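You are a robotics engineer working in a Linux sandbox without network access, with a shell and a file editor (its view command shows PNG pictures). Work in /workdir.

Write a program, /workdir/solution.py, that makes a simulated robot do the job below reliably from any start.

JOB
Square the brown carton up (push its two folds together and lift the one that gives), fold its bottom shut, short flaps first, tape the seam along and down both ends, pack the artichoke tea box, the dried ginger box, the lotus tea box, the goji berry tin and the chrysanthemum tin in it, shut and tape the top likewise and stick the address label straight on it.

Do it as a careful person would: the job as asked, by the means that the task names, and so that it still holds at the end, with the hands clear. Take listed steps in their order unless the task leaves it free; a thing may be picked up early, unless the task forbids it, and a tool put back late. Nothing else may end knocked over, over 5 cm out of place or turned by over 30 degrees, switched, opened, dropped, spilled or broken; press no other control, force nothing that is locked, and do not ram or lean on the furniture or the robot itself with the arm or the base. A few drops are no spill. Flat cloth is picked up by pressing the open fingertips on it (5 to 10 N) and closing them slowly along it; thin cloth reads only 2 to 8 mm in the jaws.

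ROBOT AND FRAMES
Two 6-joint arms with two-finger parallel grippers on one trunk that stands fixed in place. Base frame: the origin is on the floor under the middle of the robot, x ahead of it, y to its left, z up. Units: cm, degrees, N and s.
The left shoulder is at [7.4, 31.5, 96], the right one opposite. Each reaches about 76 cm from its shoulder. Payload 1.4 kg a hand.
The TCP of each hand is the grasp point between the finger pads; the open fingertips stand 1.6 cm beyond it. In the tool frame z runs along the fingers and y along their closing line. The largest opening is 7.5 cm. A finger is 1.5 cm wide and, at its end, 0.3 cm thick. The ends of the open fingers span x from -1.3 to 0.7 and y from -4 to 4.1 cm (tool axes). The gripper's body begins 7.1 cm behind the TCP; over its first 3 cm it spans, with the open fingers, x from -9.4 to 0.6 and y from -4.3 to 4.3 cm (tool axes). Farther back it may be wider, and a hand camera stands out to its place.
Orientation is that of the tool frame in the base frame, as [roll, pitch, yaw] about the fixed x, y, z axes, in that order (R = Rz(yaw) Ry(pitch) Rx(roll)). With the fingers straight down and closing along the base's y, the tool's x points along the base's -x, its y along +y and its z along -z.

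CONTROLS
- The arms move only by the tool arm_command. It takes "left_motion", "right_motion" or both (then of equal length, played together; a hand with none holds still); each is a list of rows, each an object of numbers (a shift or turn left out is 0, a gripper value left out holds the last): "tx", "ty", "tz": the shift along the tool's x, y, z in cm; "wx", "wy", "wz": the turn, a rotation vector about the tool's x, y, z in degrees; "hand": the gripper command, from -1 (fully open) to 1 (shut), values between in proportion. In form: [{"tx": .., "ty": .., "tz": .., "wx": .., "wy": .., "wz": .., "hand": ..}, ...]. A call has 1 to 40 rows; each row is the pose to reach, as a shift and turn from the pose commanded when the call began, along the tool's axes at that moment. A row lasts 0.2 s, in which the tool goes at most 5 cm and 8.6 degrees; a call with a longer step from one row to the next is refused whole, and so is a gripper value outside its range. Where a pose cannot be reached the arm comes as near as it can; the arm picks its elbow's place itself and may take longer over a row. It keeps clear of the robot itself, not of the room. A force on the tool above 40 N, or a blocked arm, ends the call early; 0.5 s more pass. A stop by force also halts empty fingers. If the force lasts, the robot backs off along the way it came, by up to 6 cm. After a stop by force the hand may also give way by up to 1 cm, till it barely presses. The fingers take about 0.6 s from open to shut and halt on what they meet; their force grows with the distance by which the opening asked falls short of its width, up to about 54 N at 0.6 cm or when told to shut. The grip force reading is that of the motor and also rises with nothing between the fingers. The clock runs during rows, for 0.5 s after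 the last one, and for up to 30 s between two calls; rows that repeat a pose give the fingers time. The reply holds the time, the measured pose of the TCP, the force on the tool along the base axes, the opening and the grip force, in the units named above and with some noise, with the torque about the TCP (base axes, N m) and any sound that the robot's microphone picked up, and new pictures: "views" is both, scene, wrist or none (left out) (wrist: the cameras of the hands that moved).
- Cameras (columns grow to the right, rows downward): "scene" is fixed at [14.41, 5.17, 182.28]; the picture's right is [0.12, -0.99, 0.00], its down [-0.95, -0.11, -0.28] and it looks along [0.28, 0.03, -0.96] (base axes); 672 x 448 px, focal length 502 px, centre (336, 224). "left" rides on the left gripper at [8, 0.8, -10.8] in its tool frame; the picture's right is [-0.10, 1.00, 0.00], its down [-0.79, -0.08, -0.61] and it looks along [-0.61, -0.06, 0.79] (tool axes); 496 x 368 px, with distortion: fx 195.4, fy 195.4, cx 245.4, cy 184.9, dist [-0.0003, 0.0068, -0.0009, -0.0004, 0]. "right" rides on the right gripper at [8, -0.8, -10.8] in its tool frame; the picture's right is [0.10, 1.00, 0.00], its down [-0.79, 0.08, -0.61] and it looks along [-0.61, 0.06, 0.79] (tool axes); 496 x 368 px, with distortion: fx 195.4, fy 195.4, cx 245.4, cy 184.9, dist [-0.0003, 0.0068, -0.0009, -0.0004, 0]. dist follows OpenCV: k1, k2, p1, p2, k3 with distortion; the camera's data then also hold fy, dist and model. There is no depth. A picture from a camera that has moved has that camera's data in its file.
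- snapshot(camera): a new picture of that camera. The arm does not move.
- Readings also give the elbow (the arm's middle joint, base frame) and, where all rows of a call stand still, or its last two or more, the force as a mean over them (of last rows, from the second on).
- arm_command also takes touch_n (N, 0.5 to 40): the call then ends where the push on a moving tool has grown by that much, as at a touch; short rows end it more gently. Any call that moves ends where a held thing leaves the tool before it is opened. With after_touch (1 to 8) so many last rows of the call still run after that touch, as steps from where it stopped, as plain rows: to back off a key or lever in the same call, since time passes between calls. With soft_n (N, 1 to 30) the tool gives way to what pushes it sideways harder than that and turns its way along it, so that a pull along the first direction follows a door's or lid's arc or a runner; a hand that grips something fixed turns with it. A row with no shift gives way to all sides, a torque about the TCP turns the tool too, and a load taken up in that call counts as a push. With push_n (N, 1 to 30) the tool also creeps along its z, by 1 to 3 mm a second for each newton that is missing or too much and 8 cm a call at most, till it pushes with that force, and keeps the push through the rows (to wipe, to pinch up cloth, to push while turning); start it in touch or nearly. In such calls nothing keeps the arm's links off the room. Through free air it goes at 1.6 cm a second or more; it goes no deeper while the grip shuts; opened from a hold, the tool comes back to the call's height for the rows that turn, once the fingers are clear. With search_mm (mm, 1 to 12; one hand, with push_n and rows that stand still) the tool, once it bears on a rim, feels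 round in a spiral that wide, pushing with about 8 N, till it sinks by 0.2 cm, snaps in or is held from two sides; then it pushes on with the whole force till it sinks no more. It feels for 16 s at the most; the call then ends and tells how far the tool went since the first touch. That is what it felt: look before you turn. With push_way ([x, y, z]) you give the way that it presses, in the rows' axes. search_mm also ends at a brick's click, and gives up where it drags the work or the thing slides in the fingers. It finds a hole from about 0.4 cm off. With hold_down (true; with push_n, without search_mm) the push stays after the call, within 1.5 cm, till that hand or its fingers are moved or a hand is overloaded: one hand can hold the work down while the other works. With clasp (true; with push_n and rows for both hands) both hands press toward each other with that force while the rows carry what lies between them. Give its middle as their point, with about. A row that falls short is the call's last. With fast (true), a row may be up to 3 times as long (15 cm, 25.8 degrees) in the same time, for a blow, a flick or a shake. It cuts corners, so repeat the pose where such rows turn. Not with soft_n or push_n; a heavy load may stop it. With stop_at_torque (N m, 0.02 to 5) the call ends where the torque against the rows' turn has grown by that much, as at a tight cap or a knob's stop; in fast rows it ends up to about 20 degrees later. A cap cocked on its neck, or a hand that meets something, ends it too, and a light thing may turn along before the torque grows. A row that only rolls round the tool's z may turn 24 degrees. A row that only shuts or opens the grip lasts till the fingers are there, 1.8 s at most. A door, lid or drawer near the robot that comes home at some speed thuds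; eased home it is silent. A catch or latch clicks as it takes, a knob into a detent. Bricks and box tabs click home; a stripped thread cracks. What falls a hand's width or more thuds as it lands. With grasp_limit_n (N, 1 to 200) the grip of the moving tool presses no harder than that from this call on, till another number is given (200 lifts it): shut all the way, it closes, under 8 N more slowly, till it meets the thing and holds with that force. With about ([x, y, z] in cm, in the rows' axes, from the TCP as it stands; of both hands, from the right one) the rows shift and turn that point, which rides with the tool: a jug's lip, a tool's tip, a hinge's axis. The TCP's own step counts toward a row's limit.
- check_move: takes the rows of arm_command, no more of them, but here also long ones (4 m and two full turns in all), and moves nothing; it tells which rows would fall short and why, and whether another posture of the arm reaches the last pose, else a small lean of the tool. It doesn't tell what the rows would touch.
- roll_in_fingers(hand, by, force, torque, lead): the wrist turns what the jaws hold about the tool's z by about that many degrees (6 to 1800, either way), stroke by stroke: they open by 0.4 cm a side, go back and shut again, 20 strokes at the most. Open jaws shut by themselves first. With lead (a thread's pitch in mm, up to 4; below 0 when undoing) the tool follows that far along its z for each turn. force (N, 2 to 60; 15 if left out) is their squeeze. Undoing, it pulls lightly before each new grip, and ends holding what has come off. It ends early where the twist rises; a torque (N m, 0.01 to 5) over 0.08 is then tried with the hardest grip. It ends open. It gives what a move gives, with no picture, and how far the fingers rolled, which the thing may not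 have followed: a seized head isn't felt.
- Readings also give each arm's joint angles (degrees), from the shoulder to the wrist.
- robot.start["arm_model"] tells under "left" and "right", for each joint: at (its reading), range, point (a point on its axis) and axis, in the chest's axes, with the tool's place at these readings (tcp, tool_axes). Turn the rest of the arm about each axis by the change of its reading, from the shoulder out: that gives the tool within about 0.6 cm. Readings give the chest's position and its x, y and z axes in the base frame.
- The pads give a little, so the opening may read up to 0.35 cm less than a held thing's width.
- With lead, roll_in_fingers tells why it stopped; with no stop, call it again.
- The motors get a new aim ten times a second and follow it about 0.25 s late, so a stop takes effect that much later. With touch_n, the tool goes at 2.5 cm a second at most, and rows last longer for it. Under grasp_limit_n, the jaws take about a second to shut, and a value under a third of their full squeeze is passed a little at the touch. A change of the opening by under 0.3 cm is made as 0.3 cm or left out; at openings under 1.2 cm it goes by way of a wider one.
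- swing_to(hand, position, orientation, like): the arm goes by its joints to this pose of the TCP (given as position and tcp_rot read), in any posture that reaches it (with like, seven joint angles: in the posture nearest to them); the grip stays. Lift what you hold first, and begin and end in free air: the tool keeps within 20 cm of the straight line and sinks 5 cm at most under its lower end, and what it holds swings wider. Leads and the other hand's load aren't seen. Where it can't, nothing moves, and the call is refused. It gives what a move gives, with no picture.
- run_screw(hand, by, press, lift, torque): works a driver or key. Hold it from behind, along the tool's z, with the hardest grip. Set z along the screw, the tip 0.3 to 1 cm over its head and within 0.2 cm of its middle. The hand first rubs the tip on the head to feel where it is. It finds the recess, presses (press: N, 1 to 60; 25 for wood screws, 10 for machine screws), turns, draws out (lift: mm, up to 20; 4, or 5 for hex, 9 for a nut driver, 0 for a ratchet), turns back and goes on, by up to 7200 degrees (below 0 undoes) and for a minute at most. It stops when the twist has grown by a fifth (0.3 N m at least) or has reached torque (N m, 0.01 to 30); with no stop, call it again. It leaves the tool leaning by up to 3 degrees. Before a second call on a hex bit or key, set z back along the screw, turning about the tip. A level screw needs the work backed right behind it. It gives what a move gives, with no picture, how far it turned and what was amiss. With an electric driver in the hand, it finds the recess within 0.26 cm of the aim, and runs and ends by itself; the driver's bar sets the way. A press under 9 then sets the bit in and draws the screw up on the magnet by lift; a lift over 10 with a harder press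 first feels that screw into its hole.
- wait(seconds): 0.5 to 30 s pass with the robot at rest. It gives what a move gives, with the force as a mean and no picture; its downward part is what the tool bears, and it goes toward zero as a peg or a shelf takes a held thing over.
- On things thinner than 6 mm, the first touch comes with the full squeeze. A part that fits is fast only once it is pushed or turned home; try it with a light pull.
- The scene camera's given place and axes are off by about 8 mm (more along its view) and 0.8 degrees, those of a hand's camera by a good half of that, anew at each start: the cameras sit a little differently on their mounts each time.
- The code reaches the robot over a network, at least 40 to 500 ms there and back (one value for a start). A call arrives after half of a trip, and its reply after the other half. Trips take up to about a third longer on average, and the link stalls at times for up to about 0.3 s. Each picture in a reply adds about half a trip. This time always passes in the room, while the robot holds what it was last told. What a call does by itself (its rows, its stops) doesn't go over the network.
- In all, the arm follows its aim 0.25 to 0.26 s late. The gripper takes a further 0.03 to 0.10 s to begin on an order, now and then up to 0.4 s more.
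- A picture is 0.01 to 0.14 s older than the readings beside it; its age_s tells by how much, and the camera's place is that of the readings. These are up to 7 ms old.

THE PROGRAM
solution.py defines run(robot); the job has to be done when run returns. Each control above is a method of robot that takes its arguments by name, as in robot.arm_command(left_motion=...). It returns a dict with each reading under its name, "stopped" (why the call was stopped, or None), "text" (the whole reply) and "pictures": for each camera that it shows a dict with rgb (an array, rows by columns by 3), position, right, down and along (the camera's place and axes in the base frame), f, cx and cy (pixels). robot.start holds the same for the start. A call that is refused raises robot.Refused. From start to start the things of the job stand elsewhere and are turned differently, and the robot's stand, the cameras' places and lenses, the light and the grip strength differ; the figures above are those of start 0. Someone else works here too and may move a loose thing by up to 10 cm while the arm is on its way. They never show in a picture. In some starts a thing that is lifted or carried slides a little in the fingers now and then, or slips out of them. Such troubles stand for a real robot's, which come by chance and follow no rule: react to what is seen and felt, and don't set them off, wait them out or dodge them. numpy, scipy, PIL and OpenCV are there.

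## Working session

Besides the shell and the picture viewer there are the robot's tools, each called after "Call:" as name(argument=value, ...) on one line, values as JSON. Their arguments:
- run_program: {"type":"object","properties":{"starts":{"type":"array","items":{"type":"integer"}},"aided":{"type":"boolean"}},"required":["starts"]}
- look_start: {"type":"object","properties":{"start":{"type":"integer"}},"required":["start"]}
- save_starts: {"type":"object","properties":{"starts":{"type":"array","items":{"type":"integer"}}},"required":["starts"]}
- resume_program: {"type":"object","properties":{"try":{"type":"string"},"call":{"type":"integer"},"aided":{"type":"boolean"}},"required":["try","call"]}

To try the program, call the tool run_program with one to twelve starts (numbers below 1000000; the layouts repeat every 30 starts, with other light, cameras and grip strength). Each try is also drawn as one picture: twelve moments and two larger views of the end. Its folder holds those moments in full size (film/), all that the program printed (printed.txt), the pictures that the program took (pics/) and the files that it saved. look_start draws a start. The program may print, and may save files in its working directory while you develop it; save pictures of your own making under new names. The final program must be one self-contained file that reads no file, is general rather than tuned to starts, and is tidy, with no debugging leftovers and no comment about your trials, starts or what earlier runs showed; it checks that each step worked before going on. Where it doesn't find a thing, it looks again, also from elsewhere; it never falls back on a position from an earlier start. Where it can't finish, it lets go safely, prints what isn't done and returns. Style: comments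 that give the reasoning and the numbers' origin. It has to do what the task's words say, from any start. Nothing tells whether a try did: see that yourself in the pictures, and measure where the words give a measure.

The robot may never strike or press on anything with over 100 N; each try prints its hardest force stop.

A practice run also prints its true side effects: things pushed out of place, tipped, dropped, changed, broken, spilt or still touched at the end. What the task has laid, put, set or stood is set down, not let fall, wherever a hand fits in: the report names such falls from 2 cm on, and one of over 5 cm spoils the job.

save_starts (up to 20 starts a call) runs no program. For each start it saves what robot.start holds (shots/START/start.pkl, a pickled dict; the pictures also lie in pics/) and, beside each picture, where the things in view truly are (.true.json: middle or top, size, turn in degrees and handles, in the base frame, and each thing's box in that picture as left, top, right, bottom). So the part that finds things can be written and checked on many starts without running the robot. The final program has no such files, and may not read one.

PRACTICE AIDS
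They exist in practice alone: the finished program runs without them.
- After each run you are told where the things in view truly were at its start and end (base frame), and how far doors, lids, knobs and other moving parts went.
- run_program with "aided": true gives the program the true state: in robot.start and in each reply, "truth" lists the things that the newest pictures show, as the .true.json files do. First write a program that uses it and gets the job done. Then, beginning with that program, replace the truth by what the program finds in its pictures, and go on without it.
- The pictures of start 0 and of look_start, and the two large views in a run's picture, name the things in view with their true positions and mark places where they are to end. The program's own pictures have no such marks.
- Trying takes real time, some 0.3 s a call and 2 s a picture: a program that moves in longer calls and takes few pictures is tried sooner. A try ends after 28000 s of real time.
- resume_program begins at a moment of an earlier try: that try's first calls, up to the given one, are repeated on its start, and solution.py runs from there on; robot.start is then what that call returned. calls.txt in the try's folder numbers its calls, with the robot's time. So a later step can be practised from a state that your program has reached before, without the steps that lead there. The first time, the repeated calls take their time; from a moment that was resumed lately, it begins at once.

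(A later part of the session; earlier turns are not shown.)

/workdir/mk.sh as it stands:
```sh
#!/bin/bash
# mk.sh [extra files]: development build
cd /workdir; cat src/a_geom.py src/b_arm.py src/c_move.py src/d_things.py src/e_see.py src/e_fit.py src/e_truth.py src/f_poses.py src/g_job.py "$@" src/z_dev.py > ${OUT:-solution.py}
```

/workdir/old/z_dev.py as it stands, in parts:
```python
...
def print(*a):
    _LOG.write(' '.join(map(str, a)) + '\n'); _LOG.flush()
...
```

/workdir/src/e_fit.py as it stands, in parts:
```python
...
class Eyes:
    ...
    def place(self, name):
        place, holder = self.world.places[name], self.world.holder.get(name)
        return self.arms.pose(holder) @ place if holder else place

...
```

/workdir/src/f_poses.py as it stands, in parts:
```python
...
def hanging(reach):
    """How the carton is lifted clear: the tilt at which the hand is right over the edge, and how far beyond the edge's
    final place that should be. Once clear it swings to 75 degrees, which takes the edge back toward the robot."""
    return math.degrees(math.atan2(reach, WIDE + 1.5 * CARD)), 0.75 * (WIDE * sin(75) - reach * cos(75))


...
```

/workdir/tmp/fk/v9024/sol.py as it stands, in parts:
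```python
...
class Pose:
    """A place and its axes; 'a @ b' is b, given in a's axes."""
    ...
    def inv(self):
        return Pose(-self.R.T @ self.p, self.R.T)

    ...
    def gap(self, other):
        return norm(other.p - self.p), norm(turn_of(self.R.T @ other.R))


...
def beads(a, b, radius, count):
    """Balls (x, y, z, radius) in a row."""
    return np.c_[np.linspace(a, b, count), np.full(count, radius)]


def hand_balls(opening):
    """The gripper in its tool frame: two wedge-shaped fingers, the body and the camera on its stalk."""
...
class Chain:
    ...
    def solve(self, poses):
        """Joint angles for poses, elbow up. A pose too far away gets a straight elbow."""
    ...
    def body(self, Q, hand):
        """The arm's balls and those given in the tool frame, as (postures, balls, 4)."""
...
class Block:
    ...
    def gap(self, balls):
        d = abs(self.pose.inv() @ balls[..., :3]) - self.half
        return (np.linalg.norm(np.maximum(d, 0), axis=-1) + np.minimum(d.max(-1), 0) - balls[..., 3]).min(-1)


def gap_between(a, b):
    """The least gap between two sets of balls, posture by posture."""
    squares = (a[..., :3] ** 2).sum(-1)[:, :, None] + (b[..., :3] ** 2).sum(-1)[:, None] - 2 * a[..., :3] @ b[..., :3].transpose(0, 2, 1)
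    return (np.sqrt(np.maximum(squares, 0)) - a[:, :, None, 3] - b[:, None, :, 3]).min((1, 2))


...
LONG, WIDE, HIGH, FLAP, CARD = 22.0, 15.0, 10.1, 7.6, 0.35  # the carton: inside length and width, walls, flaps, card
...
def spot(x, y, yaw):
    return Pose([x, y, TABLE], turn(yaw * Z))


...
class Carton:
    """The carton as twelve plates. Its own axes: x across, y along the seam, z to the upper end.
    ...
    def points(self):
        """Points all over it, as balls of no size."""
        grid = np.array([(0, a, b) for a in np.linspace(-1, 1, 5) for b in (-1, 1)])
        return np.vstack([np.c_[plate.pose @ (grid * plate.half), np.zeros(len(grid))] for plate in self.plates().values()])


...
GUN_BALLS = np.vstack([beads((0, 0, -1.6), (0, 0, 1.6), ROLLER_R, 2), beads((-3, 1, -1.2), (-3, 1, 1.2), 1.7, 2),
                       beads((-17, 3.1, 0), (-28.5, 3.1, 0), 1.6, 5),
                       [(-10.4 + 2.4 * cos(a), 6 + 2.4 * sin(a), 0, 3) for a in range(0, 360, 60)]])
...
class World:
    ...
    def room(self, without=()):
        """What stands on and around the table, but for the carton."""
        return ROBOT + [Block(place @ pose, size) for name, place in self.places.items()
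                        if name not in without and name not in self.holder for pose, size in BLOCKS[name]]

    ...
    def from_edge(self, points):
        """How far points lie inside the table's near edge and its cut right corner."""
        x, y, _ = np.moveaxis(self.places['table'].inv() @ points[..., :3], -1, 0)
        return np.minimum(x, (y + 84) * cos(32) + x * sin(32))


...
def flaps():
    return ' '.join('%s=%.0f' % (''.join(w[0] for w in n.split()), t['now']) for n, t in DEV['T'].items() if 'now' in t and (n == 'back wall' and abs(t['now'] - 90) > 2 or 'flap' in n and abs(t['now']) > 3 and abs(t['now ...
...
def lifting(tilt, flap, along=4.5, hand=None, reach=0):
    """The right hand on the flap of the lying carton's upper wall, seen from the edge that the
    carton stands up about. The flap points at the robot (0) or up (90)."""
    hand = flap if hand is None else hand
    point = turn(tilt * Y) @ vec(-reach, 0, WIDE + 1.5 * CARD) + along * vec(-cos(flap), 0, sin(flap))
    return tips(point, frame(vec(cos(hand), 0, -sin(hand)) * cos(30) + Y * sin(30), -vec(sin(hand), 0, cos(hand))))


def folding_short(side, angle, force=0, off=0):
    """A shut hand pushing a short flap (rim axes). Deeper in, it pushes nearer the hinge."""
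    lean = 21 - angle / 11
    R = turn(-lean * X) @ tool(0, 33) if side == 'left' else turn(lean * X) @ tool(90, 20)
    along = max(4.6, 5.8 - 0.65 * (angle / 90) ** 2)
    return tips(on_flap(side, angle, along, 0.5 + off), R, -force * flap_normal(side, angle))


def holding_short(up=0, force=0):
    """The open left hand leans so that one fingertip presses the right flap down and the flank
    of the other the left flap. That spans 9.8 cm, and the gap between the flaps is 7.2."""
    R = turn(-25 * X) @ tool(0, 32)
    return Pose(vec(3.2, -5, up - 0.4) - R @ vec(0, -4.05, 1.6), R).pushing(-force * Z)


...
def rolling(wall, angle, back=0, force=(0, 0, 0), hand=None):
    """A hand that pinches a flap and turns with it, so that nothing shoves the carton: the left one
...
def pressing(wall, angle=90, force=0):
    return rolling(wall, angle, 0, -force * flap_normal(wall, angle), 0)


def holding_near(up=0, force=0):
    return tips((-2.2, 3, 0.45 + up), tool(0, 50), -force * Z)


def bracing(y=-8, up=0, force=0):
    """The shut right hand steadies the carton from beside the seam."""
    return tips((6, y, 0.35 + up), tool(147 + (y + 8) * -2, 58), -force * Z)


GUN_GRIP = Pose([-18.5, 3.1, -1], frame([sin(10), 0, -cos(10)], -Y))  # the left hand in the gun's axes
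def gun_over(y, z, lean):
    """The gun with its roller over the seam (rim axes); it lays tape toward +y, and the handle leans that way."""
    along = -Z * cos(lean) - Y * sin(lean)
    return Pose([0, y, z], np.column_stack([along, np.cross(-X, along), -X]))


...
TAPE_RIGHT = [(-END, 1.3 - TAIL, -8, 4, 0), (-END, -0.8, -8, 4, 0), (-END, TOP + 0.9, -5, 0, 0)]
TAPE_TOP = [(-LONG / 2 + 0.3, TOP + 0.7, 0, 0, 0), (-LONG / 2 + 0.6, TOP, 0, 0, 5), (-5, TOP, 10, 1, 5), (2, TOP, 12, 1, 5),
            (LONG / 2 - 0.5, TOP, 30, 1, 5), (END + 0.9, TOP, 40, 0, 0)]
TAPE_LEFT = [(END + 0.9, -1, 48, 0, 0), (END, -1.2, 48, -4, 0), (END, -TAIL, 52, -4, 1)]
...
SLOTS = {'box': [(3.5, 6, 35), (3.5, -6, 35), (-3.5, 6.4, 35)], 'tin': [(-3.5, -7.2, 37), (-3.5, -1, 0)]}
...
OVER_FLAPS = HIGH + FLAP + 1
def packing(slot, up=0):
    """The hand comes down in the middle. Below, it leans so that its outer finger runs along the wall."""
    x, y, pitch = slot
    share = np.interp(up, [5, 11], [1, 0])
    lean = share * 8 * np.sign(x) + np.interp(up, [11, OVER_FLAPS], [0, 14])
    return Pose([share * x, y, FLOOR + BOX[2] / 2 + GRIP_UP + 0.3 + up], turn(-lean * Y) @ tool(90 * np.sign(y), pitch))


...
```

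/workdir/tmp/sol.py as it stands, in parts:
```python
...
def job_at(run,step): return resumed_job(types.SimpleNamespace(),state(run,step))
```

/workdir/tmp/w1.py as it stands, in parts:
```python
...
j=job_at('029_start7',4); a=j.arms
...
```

```bash
cd /workdir && cat src/z_dev.py src/e_truth.py && cat tmp/bench.py && cat tmp/bg.py && cat tmp/rec.py && cat fk.sh && cat tmp/rec.out | grep 031_ 
```

```text
def pack_state(job):
    a, w, e = job.arms, job.world, job.eyes
    def plain(v):
        if isinstance(v, Pose): return ('Pose', v.p, v.R, v.push)
        if isinstance(v, Carton): return ('Carton', {k: plain(x) for k, x in vars(v).items()})
        if isinstance(v, dict): return {k: plain(x) for k, x in v.items()}
        if isinstance(v, list): return [plain(x) for x in v]
        return v
    d = dict(T=DEV['T'], model={k: DEV['start'][k] for k in ('arm_model', 'chest position')},
             arms={k: getattr(a, k) for k in ('aim', 'goal', 'fault', 'adrift', 'load', 'held', 'read', 'reply')}, world=vars(w),
             eyes={k: getattr(e, k) for k in ('casts', 'mount', 'skew', 'slots', 'cov', 'postures')},
             job={k: v for k, v in vars(job).items() if k not in ('arms', 'world', 'eyes')})
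    d['arms']['reply'] = {k: v for k, v in a.reply.items() if k not in ('pictures', 'truth')}
    return dict(n=DEV['n'], blob=base64.b64encode(zlib.compress(pickle.dumps(plain(d)))).decode())
def open_state(s):
    def rich(v):
        if isinstance(v, tuple) and v and isinstance(v[0], str) and v[0] == 'Pose': p = Pose(v[1], v[2]); p.push = v[3]; return p
        if isinstance(v, tuple) and v and isinstance(v[0], str) and v[0] == 'Carton': c = Carton(None); vars(c).update(rich(v[1])); return c
        if isinstance(v, dict): return {k: rich(x) for k, x in v.items()}
        if isinstance(v, list): return [rich(x) for x in v]
        return v
    return dict(rich(pickle.loads(zlib.decompress(base64.b64decode(s['blob'])))), n=s['n'])
class Resumed:
    def __init__(s, robot, d): s._r = robot; s.start = dict(d['arms']['reply'], **d['model'])
    def __getattr__(s, k): return getattr(s._r, k)
def resumed_job(robot, d):
    robot = Resumed(robot, d); init = Eyes.__init__
    Eyes.__init__ = lambda s, robot, arms, world: vars(s).update(robot=robot, arms=arms, world=world, views=[], seen={}, left_out=set())
    job = Job(robot); Eyes.__init__ = init
    for k in ('arms', 'world', 'eyes'): vars(getattr(job, k)).update(d[k])
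    vars(job).update(d['job']); DEV.update(n=d['n'], T=d['T'], start=robot.start)
    return job
def run(robot):
    R = min(RESUME, key=lambda r: abs(r['clock'] - robot.start['clock']) + norm(vec(*r['right']) - robot.start['right_position'])) if robot.start['clock'] > 1 else None
    if R: job = resumed_job(robot, open_state(R['state'])); note('resumed', R['run'], 'clock %.1f, was %.1f' % (robot.start['clock'], R['clock']))
    else: DEV['start'] = robot.start; job = Job(robot)
    if fake(robot): robot.job = job
    t0 = time.process_time()
    try:
        for k, (name, step) in enumerate(job.steps()):
            if R and k < R['step']: continue
            if k >= globals().get('STOP', 99): break
            job.arms.wait(0.5); r = job.arms.reply
            dump(step=k, name=name, clock=r['clock'], right=r['right_position'], state=pack_state(job))
            note('== %d %s: call %d, clock %.0f, cpu %.1f' % (k, name, DEV['n'], r['clock'], time.process_time() - t0)); job.attempt(step)
        job.arms.wait(0.5); r = job.arms.reply
        dump(step=k if k >= globals().get('STOP', 99) else k + 1, name='end', clock=r['clock'], right=r['right_position'], state=pack_state(job))
        note('== end: call %d, clock %.0f, cpu %.1f' % (DEV['n'], job.arms.reply['clock'], time.process_time() - t0))
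    except Trouble as e:
        note('GAVE UP', e, 'clock %.0f' % job.arms.reply['clock'])
        if fake(robot): raise
    except Exception:
        import traceback; note(traceback.format_exc()[-1500:])
        if fake(robot): raise


# ---------------- development layer: logs against the truth, resume ----------------
import json, time, os, pickle, base64, zlib, builtins
np.set_printoptions(suppress=True, linewidth=200)
_LOG = open('log.txt', 'w'); _DAT = open('dat.jsonl', 'w')
DEV = dict(n=0, T={}, new={}, pic=0, second='')
def note(*a):
    _LOG.write(' '.join(map(str, a)) + '\n'); _LOG.flush()
def f1(v): return '(' + ' '.join('%.1f' % x for x in v) + ')'
def dump(**kw):
    _DAT.write(json.dumps(kw, default=lambda a: a.tolist()) + '\n'); _DAT.flush()
def trace(arms, control, r):
    DEV['n'] += 1
    if r.get('clock', 0) > globals().get('LIMIT', 1500): raise RuntimeError('out of time')
    new = {t['name'].replace('brown carton ', ''): t for t in r.get('truth', [])}
    DEV['new'] = dict(DEV['new'] if control == 'snapshot' else {}, **new); DEV['T'].update(new)
    extra = [l[:260] for l in r['text'].split('\n') if l and not l.startswith(('left_', 'right_', 'chest', 'clock', 'left joints', 'right joints', 'stopped')) and 'stops so far' not in l]
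    if control != 'snapshot' and (extra or r['stopped']): note('   >>', DEV['n'], (r['stopped'] or '')[:200], *extra)
    dump(n=DEV['n'], control=control, extra=extra, r={k: v for k, v in r.items() if k not in ('pictures', 'text', 'arm_model')})
def flaps():
    return ' '.join('%s=%.0f' % (''.join(w[0] for w in n.split()), t['now']) for n, t in DEV['T'].items() if 'now' in t and (n == 'back wall' and abs(t['now'] - 90) > 4 or 'flap' in n and abs(t['now']) > 5 and abs(t['now'] - 90) > 1.5))
def carton_truth(c):
    T = DEV['T']; t = T['brown carton']; c = c.copy(); second = c.flaps['lower', 'near'] > 45
    yaw = yaw_of(c.place) + wrap(t['yaw'] + 90 - yaw_of(c.place), 180); R = turn(yaw * Z)
    for n in ('left wall', 'right wall', 'back wall'):
        if n in DEV['new'] or n in T and n == 'back wall': c.shear = 180 - T[n]['now'] if n == 'back wall' else T[n]['now']; break
    if second: c.shear = 90
    p = vec(*t['centre']) + R @ (-7.5 * cos(c.shear) * Y + (0 if c.lying else (-1 if second else 1) * (7.5 * sin(c.shear) + .175)) * X)
    c.place = spot(*p[:2], yaw)
    for wall, n in dict(left='left', right='right', near='back' if second else 'front', far='front' if second else 'back').items():
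        k = '%s %s flap' % (n, 'top' if second else 'bottom')
        if k in T: c.flaps['upper', wall] = T[k]['now']
    return c
def thing_truth(name):
    t = DEV['T'].get({'tape gun': 'red tape gun'}.get(name, name))
    return t and Pose(t['centre'], turn(t['yaw'] * Z)) @ {'tape gun': Pose([14.1, -4.9, 0]), 'address label': Pose(R=turn(90 * Z))}.get(name, Pose())
def off_truth(k):
    if 'brown carton' not in DEV['T']: return ''
    t = carton_truth(k).place
    return 'D%s t%.0f' % (f1([*(k.place.inv() @ t.p)[:2], wrap(yaw_of(t) - yaw_of(k.place))]), DEV['T']['brown carton']['tilt'])
def show(job, tag, *more):
    a, o = job.arms, '%d %s' % (DEV['n'], tag)
    for h in SIDES:
        e = a.tip(h) - a.goal[h] @ TIP
        if a.goal[h].gap(REST[h])[0] > 1: o += ' |%s%s' % (h[0], f1(job.carton.place.R.T @ e)) + (' w%.2f' % a.width(h) if .1 < a.width(h) < 7.3 else '')
    o += ' ' + off_truth(job.carton)
    for m in more:
        if m in DEV['T']: t = DEV['T'][m]; o += ' %s y%.0f t%.0f' % (f1(job.carton.place.inv() @ vec(*t['centre'])), wrap(t['yaw'] - yaw_of(job.carton.place) - 90, 180), t['tilt'])
    note(o, flaps(), *[m for m in more if m not in DEV['T']])
def show_look(job, name):
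    e, c = job.eyes, job.carton; o = '%d  see %s q%.2f/%d %s' % (DEV['n'], name[:6], e.quality(name), e.seen.get(name, (0, 0))[1], DEV['second'] if DEV['second'] != '0/1' else '')
    if name == 'carton':
        o += ' %s sh%.0f f%s %s %s' % (f1([*c.place.p[:2], yaw_of(c.place)]), c.shear, str([round(c.flaps['upper', w]) for w in OUT]).replace(', ', ','), off_truth(c), flaps())
    elif name in job.world.holder: g = job.world.places[name] @ GUN_GRIP; o += ' slid' + f1([*g.p, *turn_of(g.R)])
    else:
        p, t = e.place(name), thing_truth(name); o += ' ' + f1([*p.p, yaw_of(p)]) + (' D' + f1([*(t.p - p.p), wrap(yaw_of(t) - yaw_of(p), 180) * (name not in TINS)]) if t else '')
    note(o)
def film(job, *cams):
    for c in cams or ['scene']:
        trace(job.arms, 'snapshot', job.arms.robot.snapshot(camera=c)); dump(pic=c, n=DEV['n'], tag='film', expect=expected(job.world))
def expected(w):
    w = w.carton; return w and dict(p=w.place.p, yaw=yaw_of(w.place), lying=w.lying, shear=w.shear, flaps=list(w.flaps.values()))
def fake(robot): return hasattr(type(robot), 'FAKE')
"""exec after sol.py: looks(run) -> records; setup(run,rec) -> job whose robot serves that look's pictures; do(job,rec)"""
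exec(open('/workdir/tmp/rp.py').read())
_R={}
def looks(run): return pickle.load(open('/workdir/tmp/looks/%s.pkl'%run,'rb'))
RUNS=[os.path.basename(f)[:-4] for f in sorted(glob.glob('/workdir/tmp/looks/*.pkl'))]
def setup(run,rec):
    if run not in _R: _R.clear(); _R[run]=Replay(run,0,10**9)
    r=_R[run]; st=open_state(rec['state']); r.n=st['n']; job=resumed_job(r,st); return job
def others(rec):
    out=[]
    for d in rec['k'].get('others',()): c=Carton(None); vars(c).update(d); c.flaps=dict(c.flaps); c.place=Pose(*d['place']); out.append(c)
    return out
def do(job,rec):
    k=dict(rec['k'])
    if 'others' in k: k['others']=others(rec)
    return getattr(job.eyes,rec['kind'])(*rec['a'],**k)
def find_look(run,n): return next(r for r in looks(run) if r['n1']==n)
"""goods/gun/label benchmark"""
exec(open('/workdir/tmp/sol.py').read()); exec(open('/workdir/tmp/bench.py').read())
exec(sys.argv[2] if len(sys.argv)>2 else '')
part=int(sys.argv[1]); rows=[]
for R in RUNS[part::2]:
    for rec in looks(R):
        if rec['kind']!='look_at' or rec['k'].get('within')==5: continue
        j=setup(R,rec); e=j.eyes; name=rec['a'][0]; p0=j.world.places[name]
        if name=='address label' and rec['T'][name]['tilt']>5: continue
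        try: ok=do(j,rec)
        except KeyError: continue
        p,t=e.place(name),thing_truth(name); d=t.p-p.p; dy=wrap(yaw_of(t)-yaw_of(p),180)*(name not in TINS); sc=rec['a'][1:]
        if not os.environ.get('Q') and(norm(d[:2])>1.5 or abs(dy)>4 or not ok or e.quality(name)<.6): print(R[9:],rec['n1'],name[:6],len(sc),'q%.2f/%d'%(e.quality(name),e.seen.get(name,(0,0))[1]),DEV['second'],f1([*d,dy]),'prior %.1f'%norm(t.p-p0.p),ok)
        rows.append((name,e.quality(name),norm(d[:2]),abs(d[2]),abs(dy)))
for n in LOOSE:
    r=np.array([x[1:] for x in rows if x[0]==n])
    if len(r): print('%-8s'%n[:8],len(r),'q',np.percentile(r[:,0],(10,50)).round(2),'xy',np.percentile(r[:,1],(50,90)).round(1),'z',np.percentile(r[:,2],90).round(1),'yaw',np.percentile(r[:,3],90).round(1))
"""rec.py RUN_startS ... : replays with the run's own code and pickles the state before every look -> tmp/looks/RUN_startS.pkl"""
import sys,os
os.environ['SOL']='/workdir/runs/%s/solution.py'%sys.argv[1]
exec(open('/workdir/tmp/sol.py').read()); exec(open('/workdir/tmp/rp.py').read())
run=sys.argv[1]; D=dat(run); L=[]; cur={}
def hook(kind):
    f=getattr(Eyes,kind)
    def g(s,*a,**k):
        rec=dict(kind=kind,a=a,k={x:([dict(vars(c),place=(c.place.p,c.place.R)) for c in v] if x=='others' else tuple(v) if x=='scan' else v) for x,v in k.items()},state=pack_state(cur['job']),step=cur['step'])
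        rec['ok']=f(s,*a,**k); rec['n1']=DEV['n']; rec['T']=dict(DEV['T']); rec['new']=list(DEV['new']); L.append(rec); return rec['ok']
    setattr(Eyes,kind,g)
for kind in('look_at','look_at_held','look_at_carton'): hook(kind)
steps=[d for d in D if 'step' in d]; last=max(d['n'] for d in D if 'r' in d)
for d,nxt in zip(steps[1:],steps[2:]+[None]):
    if d['name']=='end': break
    st=open_state(d['state']); job=resumed_job(Replay(run,st['n'],nxt['state']['n'] if nxt else last+1),st); cur.update(job=job,step=d['step'])
    try: job.attempt(job.steps()[d['step']][1])
    except (Done,Trouble,RuntimeError): pass
    except Exception as e: print(run,d['step'],repr(e))
pickle.dump(L,open('/workdir/tmp/looks/%s.pkl'%run,'wb')); print(run,len(L))
#!/bin/bash
cd /workdir; (python3 tmp/fake.py $1 -v > tmp/f1.txt 2>&1 &  python3 tmp/fake.py $2 -v > tmp/f2.txt 2>&1; wait); cat tmp/f1.txt tmp/f2.txt | grep -E "^[0-9]+ t|Error|Trouble|line " | sed 's/fold_long_f/FL/g; s/put_in/PI/g; s/put_gun_bac/PG/g; s/push_folds/PF/g; s/ [A-Za-z]*:arms=[2-9][.0-9]*//g; s/ PI:l.\(10x10x6\|8x5x4\)=0[.0-9]*//g' | cut -c1-${3:-250}
031_start0 46
031_start1 67
031_start13 8 KeyError(365)
031_start13 48
031_start18 46
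031_start17 82
031_start19 17
031_start2 25
031_start21 64
031_start24 72
031_start26 7 KeyError(367)
031_start26 43
```

```bash
cd /workdir && ls tmp/*.py | head -100 | tr '\n' ' '; cat tmp/fake.py 2>/dev/null | head -150; cat tmp/rp.py; cat tmp/sol.py
```

```text
tmp/b1.py tmp/b2.py tmp/b3.py tmp/b4.py tmp/b5.py tmp/bench.py tmp/bg.py tmp/c2.py tmp/cal.py tmp/camerr.py tmp/col.py tmp/crop.py tmp/d1.py tmp/ed.py tmp/ed1.py tmp/ed2.py tmp/ed3.py tmp/fake.py tmp/fitload.py tmp/g2.py tmp/gap.py tmp/k1.py tmp/kin.py tmp/l1.py tmp/mo.py tmp/mont.py tmp/mv.py tmp/ov.py tmp/pics.py tmp/pnp.py tmp/q.py tmp/r.py tmp/reach.py tmp/rec.py tmp/rect.py tmp/res.py tmp/rp.py tmp/s1.py tmp/s10.py tmp/s11.py tmp/s12.py tmp/s2.py tmp/s3.py tmp/s4.py tmp/s5.py tmp/s6.py tmp/s7.py tmp/s8.py tmp/s9.py tmp/sol.py tmp/stats.py tmp/sub.py tmp/sync.py tmp/t1.py tmp/t2.py tmp/t3.py tmp/t4.py tmp/t5.py tmp/v.py tmp/v1.py tmp/v10.py tmp/v2.py tmp/v3.py tmp/v4.py tmp/v5.py tmp/v6.py tmp/v7.py tmp/v8.py tmp/v9.py tmp/var.py tmp/vis.py tmp/w1.py tmp/w2.py tmp/w3.py tmp/w4.py tmp/w5.py tmp/x.py tmp/x1.py """offline stand-in: python tmp/fake.py STARTS [-v]: kinematics + clearance only"""
import sys,pickle,json,os,glob,importlib.util,numpy as np,re
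d='/workdir/tmp/fk/%d'%os.getpid(); os.makedirs(d,exist_ok=True); os.chdir(d)
sp=importlib.util.spec_from_file_location('sol','/workdir/solution.py'); S=importlib.util.module_from_spec(sp); sp.loader.exec_module(S)
from scipy.spatial.transform import Rotation
S.STIFFNESS=S.STIFFNESS*1e4
class Refused(Exception): pass
def truth(n):
    L=lambda k:{t['name']:t for f in sorted(glob.glob('/workdir/shots/%d/pics/000_*.true.json'%k)) for t in json.load(open(f))['things']}
    T,N=L(n),L(29); sh=np.round((np.array(T['lotus tea box']['centre'])-N['lotus tea box']['centre'])/5)*5 if n not in(2,24) else np.array([-5*(n==2),0,0])
    for k in('red tape gun','brown carton',*S.GOODS):
        if k not in T: T[k]=dict(N[k],centre=(N[k]['centre']+sh).tolist())
    T['back wall']=dict(name='back wall',now=178)
    return [t for k,t in T.items() if not k.startswith('brown carton ')]
class FakeEyes:
    def __init__(s,robot,arms,world):
        s.arms,s.world,s.seen=arms,world,{}; s.T={t['name']:t for t in robot.start['truth']}
        s.mount={h:arms.read[h].inv()@S.View(h,robot.start['pictures'][h]).read for h in S.SIDES}
    def survey(s):
        S.DEV['T']=dict(s.T); w=s.world; P=w.places
        for k in S.LOOSE: P[k]=S.thing_truth(k)
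        P['address label']=S.Pose(P['address label'].p,S.turn(S.wrap(S.yaw_of(P['address label']),180)*S.Z)); P['label feeder']=P['address label']@S.FEEDER_PLACE
        P['table']=S.spot(*(np.round((P['tape gun'].p[:2]-[34.4,14.9])/5)*5+[29.9,47.5]),0); P['instruction board']=P['table']@S.Pose([37.8,-55.1,0])
        w.carton=S.carton_truth(S.Carton(S.spot(42,-6,0))); S.DEV['T']={}; return []
    def look_at_carton(s,*a,**k): s.arms.robot.t+=2; return True
    look_at=look_at_held=look_at_carton
    def doubt(s,*a,**k): pass
    save=restore=doubt
    place=S.Eyes.place
    def shows(s,m,p,n): return np.ones(len(p))*(m!='white')
S.Eyes=FakeEyes; S.show_look=S.film=lambda *a:None; S.pack_state=lambda j:None; S.ATTEMPTS=1
class Fake:
    Refused=Refused; FAKE=1
    def __init__(s,n):
        s.start=pickle.load(open('/workdir/shots/%d/start.pkl'%n,'rb')); s.start['truth']=truth(n)
        s.K={h:S.Chain(s.start,h) for h in S.SIDES}; s.T={h:s.K[h].pose(np.array(s.start[h+'_joint angles'])[S.JOINTS]) for h in S.SIDES}; s.w={h:7.5 for h in S.SIDES}; s.t=0
        s.T={h:S.Pose(s.start[h+'_position'],Rotation.from_euler('xyz',s.start[h+'_tcp_rot'],degrees=True).as_matrix()) for h in S.SIDES}
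    def reply(s,text='',stopped=None):
        r=dict(s.start,text=text,stopped=stopped,clock=s.t); r.pop('truth')
        for h in S.SIDES:
            T=s.T[h]; r[h+'_position']=T.p.tolist(); r[h+'_tcp_rot']=Rotation.from_matrix(T.R).as_euler('xyz',degrees=True).tolist(); r[h+'_joint angles']=np.insert(s.K[h].solve([T])[0],2,0).tolist(); r[h+'_width']=s.w[h]
        return r
    def snapshot(s,camera): s.t+=.2; return s.reply()
    def wait(s,seconds): s.t+=seconds; return s.reply()
    def swing_to(s,**k): return s.reply()
    def arm_command(s,left_motion=None,right_motion=None,**kw):
        M={h:m for h,m in(('left',left_motion),('right',right_motion)) if m}; n=len(next(iter(M.values()))); W={}; B={}; w=s.job.world
        f=sys._getframe(); names=[]
        while f: names.append((f.f_code.co_name,f.f_lineno,f.f_locals)); f=f.f_back
        top=[x for x in names if x[2].get('self') is s.job][0]; travel=any(x[0]=='travel' for x in names)
        for h in S.SIDES:
            P=[s.T[h]@S.Pose([r['tx'],r['ty'],r['tz']],S.turn([r['wx'],r['wy'],r['wz']])) for r in M[h]] if h in M else [s.T[h]]*n
            for a,b in zip([s.T[h]]+P,P):
                dd,an=a.gap(b)
                if dd>5 or an>8.6: raise Refused('long row %s %.1f %.1f'%(h,dd,an))
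            s.T[h]=P[-1]
            if h in M and 'hand' in M[h][-1]:
                s.w[h]=(1-M[h][-1]['hand'])*3.75
                if s.w[h]==0 and not travel: s.w[h]={'stand_up':.3,'pinch':.3,'take_gun':2.2,'put_in':S.GRIPPED.get(top[2].get('name')),'take_label':.02}.get(top[0],0)
            Q=s.K[h].solve(P); B[h]=s.K[h].body(Q,np.vstack([S.hand_balls(s.w[h]),s.job.arms.held[h]]))
            if h not in M: continue
            m=np.minimum(Q-s.K[h].low,s.K[h].high-Q).min(0); W['%s j%d'%(h[0],m.argmin()+1)]=(m.min(),4)
            near=[] if travel else {'put_in':[top[2].get('name')],'put_back':[top[2].get('name')],'take_gun':['tape gun'],'take_label':['address label','label feeder'],'stick_label':['address label'],'smooth_label':['address label']}.get(top[0],[])
            for b in w.room(without=near): W['%s %s'%(h[0],'x'.join('%.0f'%v for v in b.half*2))]=min(W.get('%s %s'%(h[0],'x'.join('%.0f'%v for v in b.half*2)),(99,0)),(b.gap(B[h][:,4:]).min(),.5))
            if w.carton:
                W[h[0]+' table']=(w.table().gap(B[h][:,4:]).min(),1 if travel else -1.6)
                if travel: W[h[0]+' carton']=(min(b.gap(B[h][:,4:]).min() for b in w.carton.plates().values()),1)
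        W['arms']=(S.gap_between(B['left'],B['right']).min(),3)
        s.t+=.2*n+.8; bad=' '.join('%s=%.1f'%(k,v) for k,(v,lim) in W.items() if v<lim)
        return s.reply('CLEAR %s:%d%s '%(top[0],top[1],'T'*travel)+bad if bad else '')
if __name__=='__main__':
    for n in eval('[%s]'%sys.argv[1]) if ':' not in sys.argv[1] else range(*map(int,sys.argv[1].split(':'))):
        f=Fake(n); S._LOG.seek(0); S._LOG.truncate(); S.DEV.update(n=0,T={})
        try: S.run(f)
        finally:
            L=open('log.txt').read().split('\n'); worst={}
            if '-v' in sys.argv: print('\n'.join(l for l in L if re.search('CLEAR|place|==|route|grasp|TROUBLE',l)))
            for a in L:
                m=re.search(r'CLEAR (\w+):\d+(T?) (.*)',a)
                for k,v in re.findall(r'([a-z]+ ?[\w]*)=(-?[\d.]+)',m[3]) if m else []: key=m[1][:11]+m[2]+':'+k.replace(' ','.'); worst[key]=min(worst.get(key,99),float(v))
            print(n,'t%.0f'%f.t,'E',*[l.split('ease ')[1] for l in L if l.startswith('place')],'G',*[l.split('ease ')[1] for l in L if l.startswith('grasp')],*['%s=%.1f'%k for k in worst.items()],flush=True)
"""replay: exec this after sol.py; job=replay(run,step,until) runs the job's code on the recorded replies until call number `until` is asked for"""
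import glob,cv2
class Done(Exception): pass
class Replay:
    class Refused(Exception): pass
    def __init__(s,run,n,until):
        D=dat(run); s.R={d['n']:d for d in D if 'r' in d}; s.n=n; s.until=until
        F=[f for f in sorted(glob.glob('/workdir/runs/%s/pics/*.png'%run)) if not f.split('/')[-1].startswith('000_')]
        s.P={d['n']:f for d,f in zip([d for d in D if 'pic' in d],F)}
    def pic(s,n):
        c=json.load(open(s.P[n][:-4]+'.json')); c=dict(c.get('camera',c)); c['rgb']=cv2.imread(s.P[n])[...,::-1].copy(); return c
    def __getattr__(s,control):
        def call(**k):
            if s.n+1>=s.until: raise Done()
            s.n+=1; d=s.R[s.n]
            while d['control']!=control or control=='snapshot' and not s.P[s.n].endswith(k['camera']+'.png'):
                if control=='snapshot' and d['control']!='snapshot': print('replay: out of step at',s.n)
                if d['control']!='snapshot' and control!='snapshot': break
                s.n+=1; d=s.R[s.n]
            DEV['n']=s.n-1
            r=dict(d['r'],text='\n'.join(d['extra'])); r.setdefault('stopped',None)
            if control=='snapshot': r['pictures']={k['camera']:s.pic(s.n)}
            return r
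        return call
def replay(run,step,until,show=True):
    st=state(run,step); job=resumed_job(Replay(run,st['n'],until),st); S._LOG.seek(0); S._LOG.truncate()
    try:
        for name,f in job.steps()[step:]:
            job.attempt(f); job.arms.wait(.5)
    except Done: pass
    except Trouble as e: print('gave up',e)
    if show: print(open('log.txt').read())
    return job
def overlay(job,out='/workdir/tmp/a.png',only=None,scale=1.0):
    e=job.eyes; T=[]
    for v in e.views:
        im=np.clip(v.rgb-6,0,255).astype(np.uint8)[...,::-1].copy(); parts=e.everything(v); o=Outline(v,e.camera(v),parts); off,st=o.match(v,4)
        for p,k,s_,of in zip(o.pixels,o.part,st,off):
            if only is None or parts[k].owner in only: cv2.circle(im,tuple(int(x) for x in p.round()),1,(0,255,0) if (s_*np.exp(-(of/2.5)**2)).max()>.2 else (255,0,255),-1)
        T.append(cv2.resize(im,(int(im.shape[1]*448/im.shape[0]),448)))
    cv2.imwrite(out,cv2.resize(np.hstack(T),None,fx=scale,fy=scale,interpolation=cv2.INTER_AREA))
"""LOADER (exec it; do not overwrite): builds src (or $SOL) as module S, exports its names; dat(run), state(run,step), job_at(run,step)"""
import os; os.environ["OMP_NUM_THREADS"]=os.environ["OPENBLAS_NUM_THREADS"]="1"
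import sys,json,glob,importlib.util,subprocess,atexit,shutil,types
_d='/workdir/tmp/fk/v%d'%os.getpid(); os.makedirs(_d,exist_ok=True); os.chdir(_d); atexit.register(shutil.rmtree,_d,True)
if 'SOL' not in os.environ: subprocess.run('OUT=%s/sol.py /workdir/mk.sh %s'%(_d,os.environ.get('EXTRA','/dev/null')),shell=True)
_sp=importlib.util.spec_from_file_location('sol',os.environ.get('SOL',_d+'/sol.py')); S=importlib.util.module_from_spec(_sp); _sp.loader.exec_module(S)
globals().update({k:v for k,v in vars(S).items() if not k.startswith('__')})
def dat(run): return [json.loads(l) for l in open('/workdir/runs/%s/dat.jsonl'%run)]
def state(run,step): return open_state([d for d in dat(run) if d.get('step')==step][-1]['state'])
def job_at(run,step): return resumed_job(types.SimpleNamespace(),state(run,step))
```

```bash
cd /workdir && sed -i 's/    def shows(s,m,p,n): return np.ones(len(p))\*(m!=.white.)/    def shows(s,m,p,n): return np.ones(len(p))\n    def sure(s,n): return True\n    def take(s,*a): pass/' tmp/fake.py && sed -i "s/'take_gun':\['tape gun'\],/'take_gun':['tape gun'],'reach_for':[top[2].get('name'),'label feeder'],/" tmp/fake.py && grep -n "def sure" tmp/fake.py && ./mk.sh /dev/null && time ./fk.sh 29,7 18,21 900; cat tmp/rec.out | tail -2
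```

```text
31:    def sure(s,n): return True
29 t712 E 3.0 3.0 1.9 5.2 3.9 2.0 -0.1 3.5 3.2 G 0.7 2.2 1.0 2.2 1.5 5.8 reach_for:l.11x11x6=0.2 reach_for:l.8x5x4=0.5 approachT:l.j4=3.9 reach_forT:l.j4=3.7 pinch:r.24x84x5=-1.7 roll:r.24x84x5=-0.9 run_gun:l.24x84x5=0.2 run_gun:l.18x20x8=-0.0 stick_label:arms=2.3
7 t715 E 0.2 0.7 0.7 5.4 3.2 1.0 0.3 4.2 3.7 G 0.7 1.8 1.0 2.2 1.6 2.6 approachT:r.24x84x5=0.2 PF:l.11x11x6=-0.1 PF:r.24x84x5=0.2 PF:r.11x8x0=-0.4 PF:r.12x12x8=-0.7 overbend:l.11x11x6=-0.1 overbend:l.5x5x4=0.1 run_gun:l.1x43x31=-0.6 reach_for:l.11x11x6=0.2 reach_for:l.8x5x4=0.5 approachT:l.j4=3.8 run_gun:l.11x12x12=0.5 stick_label:arms=2.3
18 t723 E 2.4 2.9 1.5 6.4 4.2 2.5 -0.3 3.4 3.4 G 0.7 1.6 1.0 1.4 1.6 4.0 reach_for:l.11x11x6=0.2 reach_for:l.8x5x4=0.5 stick_label:arms=2.3
21 t706 E 0.8 0.7 0.6 5.5 3.5 1.0 -0.2 3.8 3.8 G 0.5 2.0 1.0 2.2 1.6 1.4 PF:l.11x11x6=0.0 PF:r.11x8x0=0.4 run_gun:l.1x43x31=-0.7 reach_for:l.11x11x6=0.2 reach_for:l.8x5x4=0.5 run_gun:l.11x12x12=0.1 stick_label:arms=2.2
replay: out of step at 536
031_start4 74
real	0m40.507s
user	0m42.756s
sys	0m1.088s
```

```bash
cd /workdir && grep -E "place|run_gun|pinch|roll|==" tmp/f1.txt | cut -c1-150 | head -70
```

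```text
== 0 finding the things: call 1, clock 0, cpu 0.0
== 1 squaring the carton: call 3, clock 3, cpu 0.0
place (41.0 -5.1 -6.3) ease 3.0
place (46.9 -7.3 -17.4) ease 3.0
== 2 standing it bottom up: call 24, clock 59, cpu 1.1
place (43.7 -0.1 -43.9) ease 1.9
== 3 folding the bottom shut: call 33, clock 81, cpu 2.1
== 4 taping the bottom: call 74, clock 171, cpu 2.8
place view ease 5.2
place view ease 3.9
== 5 laying it on its side: call 95, clock 258, cpu 4.5
place (49.7 -5.1 -18.0) ease 2.0
== 6 standing it upright: call 108, clock 283, cpu 6.2
place (40.6 -3.6 -47.6) ease -0.1
== 7 packing: call 117, clock 307, cpu 7.4
== 8 folding the top shut: call 168, clock 464, cpu 10.0
   >> 191  CLEAR pinch:1888 r 24x84x5=-1.7
   >> 192  CLEAR pinch:1889 r 24x84x5=-1.0
   >> 193  CLEAR roll:1898 r 24x84x5=-0.9
   >> 195  CLEAR roll:1898 r 24x84x5=0.5
== 9 taping the top: call 209, clock 554, cpu 10.6
   >> 220  CLEAR run_gun:2071 l 24x84x5=0.2
   >> 222  CLEAR run_gun:2071 l 18x20x8=-0.0
place view ease 3.5
place view ease 3.2
== 10 sticking the label on: call 230, clock 642, cpu 11.4
== 11 smoothing the label: call 242, clock 678, cpu 11.7
== end: call 251, clock 712, cpu 11.9
29 t712 E 3.0 3.0 1.9 5.2 3.9 2.0 -0.1 3.5 3.2 G 0.7 2.2 1.0 2.2 1.5 5.8 tack:arms=3.0 reach_for:l.11x11x6=0.2 reach_for:l.8x5x4=0.5 approachT:l.j4=3.
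== 0 finding the things: call 1, clock 0, cpu 0.0
== 1 squaring the carton: call 3, clock 4, cpu 0.0
place (33.3 3.4 -1.1) ease 0.2
place (43.2 1.2 -1.7) ease 0.7
== 2 standing it bottom up: call 24, clock 58, cpu 0.8
place (41.2 -4.5 -49.3) ease 0.7
== 3 folding the bottom shut: call 33, clock 81, cpu 1.5
== 4 taping the bottom: call 74, clock 171, cpu 2.1
   >> 87  CLEAR run_gun:2071 l 1x43x31=-0.6
place view ease 5.4
place view ease 3.2
== 5 laying it on its side: call 95, clock 257, cpu 2.9
place (47.2 -9.5 -18.0) ease 1.0
== 6 standing it upright: call 108, clock 282, cpu 4.1
place (39.2 1.6 -30.7) ease 0.3
== 7 packing: call 117, clock 306, cpu 5.0
== 8 folding the top shut: call 168, clock 471, cpu 7.6
== 9 taping the top: call 209, clock 561, cpu 8.1
   >> 222  CLEAR run_gun:2071 l 11x12x12=0.5
place view ease 4.2
place view ease 3.7
== 10 sticking the label on: call 230, clock 647, cpu 8.8
== 11 smoothing the label: call 242, clock 682, cpu 9.2
== end: call 251, clock 715, cpu 9.3
7 t715 E 0.2 0.7 0.7 5.4 3.2 1.0 0.3 4.2 3.7 G 0.7 1.8 1.0 2.2 1.6 2.6 approachT:r.24x84x5=0.2 push_folds:l.11x11x6=-0.1 push_folds:r.24x84x5=0.2 push
```

```bash
cd /workdir && cat > tmp/w6.py <<'EOF'
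exec(open('/workdir/tmp/sol.py').read())
run=sys.argv[1]; j=job_at(run,6 if sys.argv[2]=='1' else 2); upright=sys.argv[2]=='1'
def terms(place):
    carton = Carton(Pose(), lying=False, shear=90); carton.flaps['lower', 'near'] = 90 * upright
    rim, shut, gun = carton.rim, hand_balls(0), np.vstack([hand_balls(2.2), np.c_[GUN_GRIP.inv() @ GUN_BALLS[:, :3], GUN_BALLS[:, 3]]])
    edge = rim.inv() @ Pose(-(WIDE / 2 + CARD) * X); over, ahead = hanging(rim.p[2])
    L=[('tape%d'%i,'left',gun,gun_over(*s[:3])@GUN_GRIP) for i,s in enumerate(TAPE_RIGHT+TAPE_TOP+TAPE_LEFT)]
    L+=[('L%d'%i,'left',shut,p) for i,p in enumerate([folding_short('left', 0, off=2), holding_short(9.5), holding_near(), rolling('left', 40), rolling('right', 0, 4)])]
    L+=[('R%d'%i,'right',shut,p) for i,p in enumerate([folding_short('right', 0, off=2), rolling('near', 0, 4), rolling('near', 60), rolling('far', 0, 4), rolling('far', 60), pressing('near'), pressing('far'), bracing(3)]+[edge @ lifting(90, 87, along, reach=rim.p[2]) + X for along in (4.5, 9.5)] + [edge @ lifting(over, 87, reach=rim.p[2]) + (ahead, 0, 3)])]
    if upright: L+=[('P%d.%d'%(i,up),'left',shut,packing(s,up)) for i,s in enumerate(SLOTS['box'] + SLOTS['tin']) for up in (0,5,OVER_FLAPS)]
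    out=[]
    for n,s,b,p in L:
        ch=j.arms.chain[s]; Q=ch.solve([place@rim@p]); B=ch.body(Q,b)[:,4:]; m=np.minimum(Q-ch.low,ch.high-Q)[0]
        out.append((m.min()/8,n+':j%d'%(m.argmin()+1)))
        out+=[(bl.gap(B)[0],n+':'+'x'.join('%.0f'%v for v in bl.half*2)) for bl in j.world.room(['tape gun']*(b is gun))]
    swept = np.vstack([carton.points(), beads((-10.5, -11, 3), (-10.5, 11, 3), 0, 5), beads((10, -11, 10), (10, 11, 10), 0, 5)])
    out+=[(bl.gap(np.c_[place@swept[:,:3],swept[:,3]][None])[0],'shape:'+'x'.join('%.0f'%v for v in bl.half*2)) for bl in j.world.room()]
    out.append((j.world.from_edge(place@np.array([(-8.5, -4, 0), (0, -12, 0), (8.5, -12, 0)])).min(),'edge'))
    bodies = [j.arms.chain[s].body(j.arms.chain[s].solve([place @ rim @ pose]), balls) for s, balls, pose in (('left', gun, gun_over(*TAPE_RIGHT[1][:3])@GUN_GRIP), ('right', shut, bracing()))]
    out.append((gap_between(*bodies)[0]-3,'elbow'))
    return ' '.join('%s=%.1f'%(n,v) for v,n in sorted(out)[:7] if v<1.5)
print(j.world.places['table'].p)
for p in eval(sys.argv[3]): print(p,terms(spot(*p)))
EOF
python3 tmp/w6.py 031_start0 1 "[(40.6,-3.6,-47.6),(43,0,-40),(43,0,-45),(43,-3,-45),(45,-2,-50),(42,2,-33),(44,-4,-36),(44,3,-40)]"
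```

```text
[30.27255771 52.40718803 74.        ]
(40.6, -3.6, -47.6) tape19:5x5x4=-0.5 tape18:5x5x4=-0.3 tape20:5x5x4=-0.3 R1:24x84x5=-0.1 tape3:24x84x5=0.2 tape20:18x20x8=0.2 tape19:8x5x4=0.9
(43, 0, -40) tape19:8x5x4=-0.7 tape20:8x5x4=-0.5 tape18:8x5x4=-0.5 tape20:8x5x4=-0.3 tape19:8x5x4=-0.1 tape18:8x5x4=0.1 tape19:8x5x4=0.9
(43, 0, -45) tape19:8x5x4=-0.7 tape20:18x20x8=-0.6 tape18:8x5x4=-0.5 tape19:5x5x4=-0.4 tape18:5x5x4=-0.2 tape20:8x5x4=-0.0 tape19:8x5x4=0.9
(43, -3, -45) tape20:18x20x8=-0.6 tape19:5x5x4=-0.5 tape20:5x5x4=-0.3 tape18:5x5x4=-0.3 tape20:8x5x4=0.6 tape19:8x5x4=0.9 tape18:8x5x4=1.1
(45, -2, -50) tape19:18x20x8=-2.8 tape18:18x20x8=-2.8 tape20:18x20x8=-2.5 tape20:j3=-1.3 tape19:5x5x4=-0.4 tape18:5x5x4=-0.2 P4.5:j4=0.0
(42, 2, -33) tape19:8x5x4=-0.8 tape18:8x5x4=-0.6 tape20:8x5x4=-0.4 tape19:8x5x4=-0.0 tape18:8x5x4=0.1 tape20:8x5x4=0.8 tape20:8x5x4=1.2
(44, -4, -36) tape19:8x5x4=-0.6 tape20:8x5x4=-0.5 tape18:8x5x4=-0.4 tape19:5x5x4=0.1 tape18:5x5x4=0.3 P2.5:j4=0.3 P3.5:j4=0.4
(44, 3, -40) tape19:8x5x4=-0.7 tape19:8x5x4=-0.6 tape20:8x5x4=-0.5 tape18:8x5x4=-0.5 tape18:8x5x4=-0.4 tape20:8x5x4=0.1 tape20:11x12x12=0.2
```

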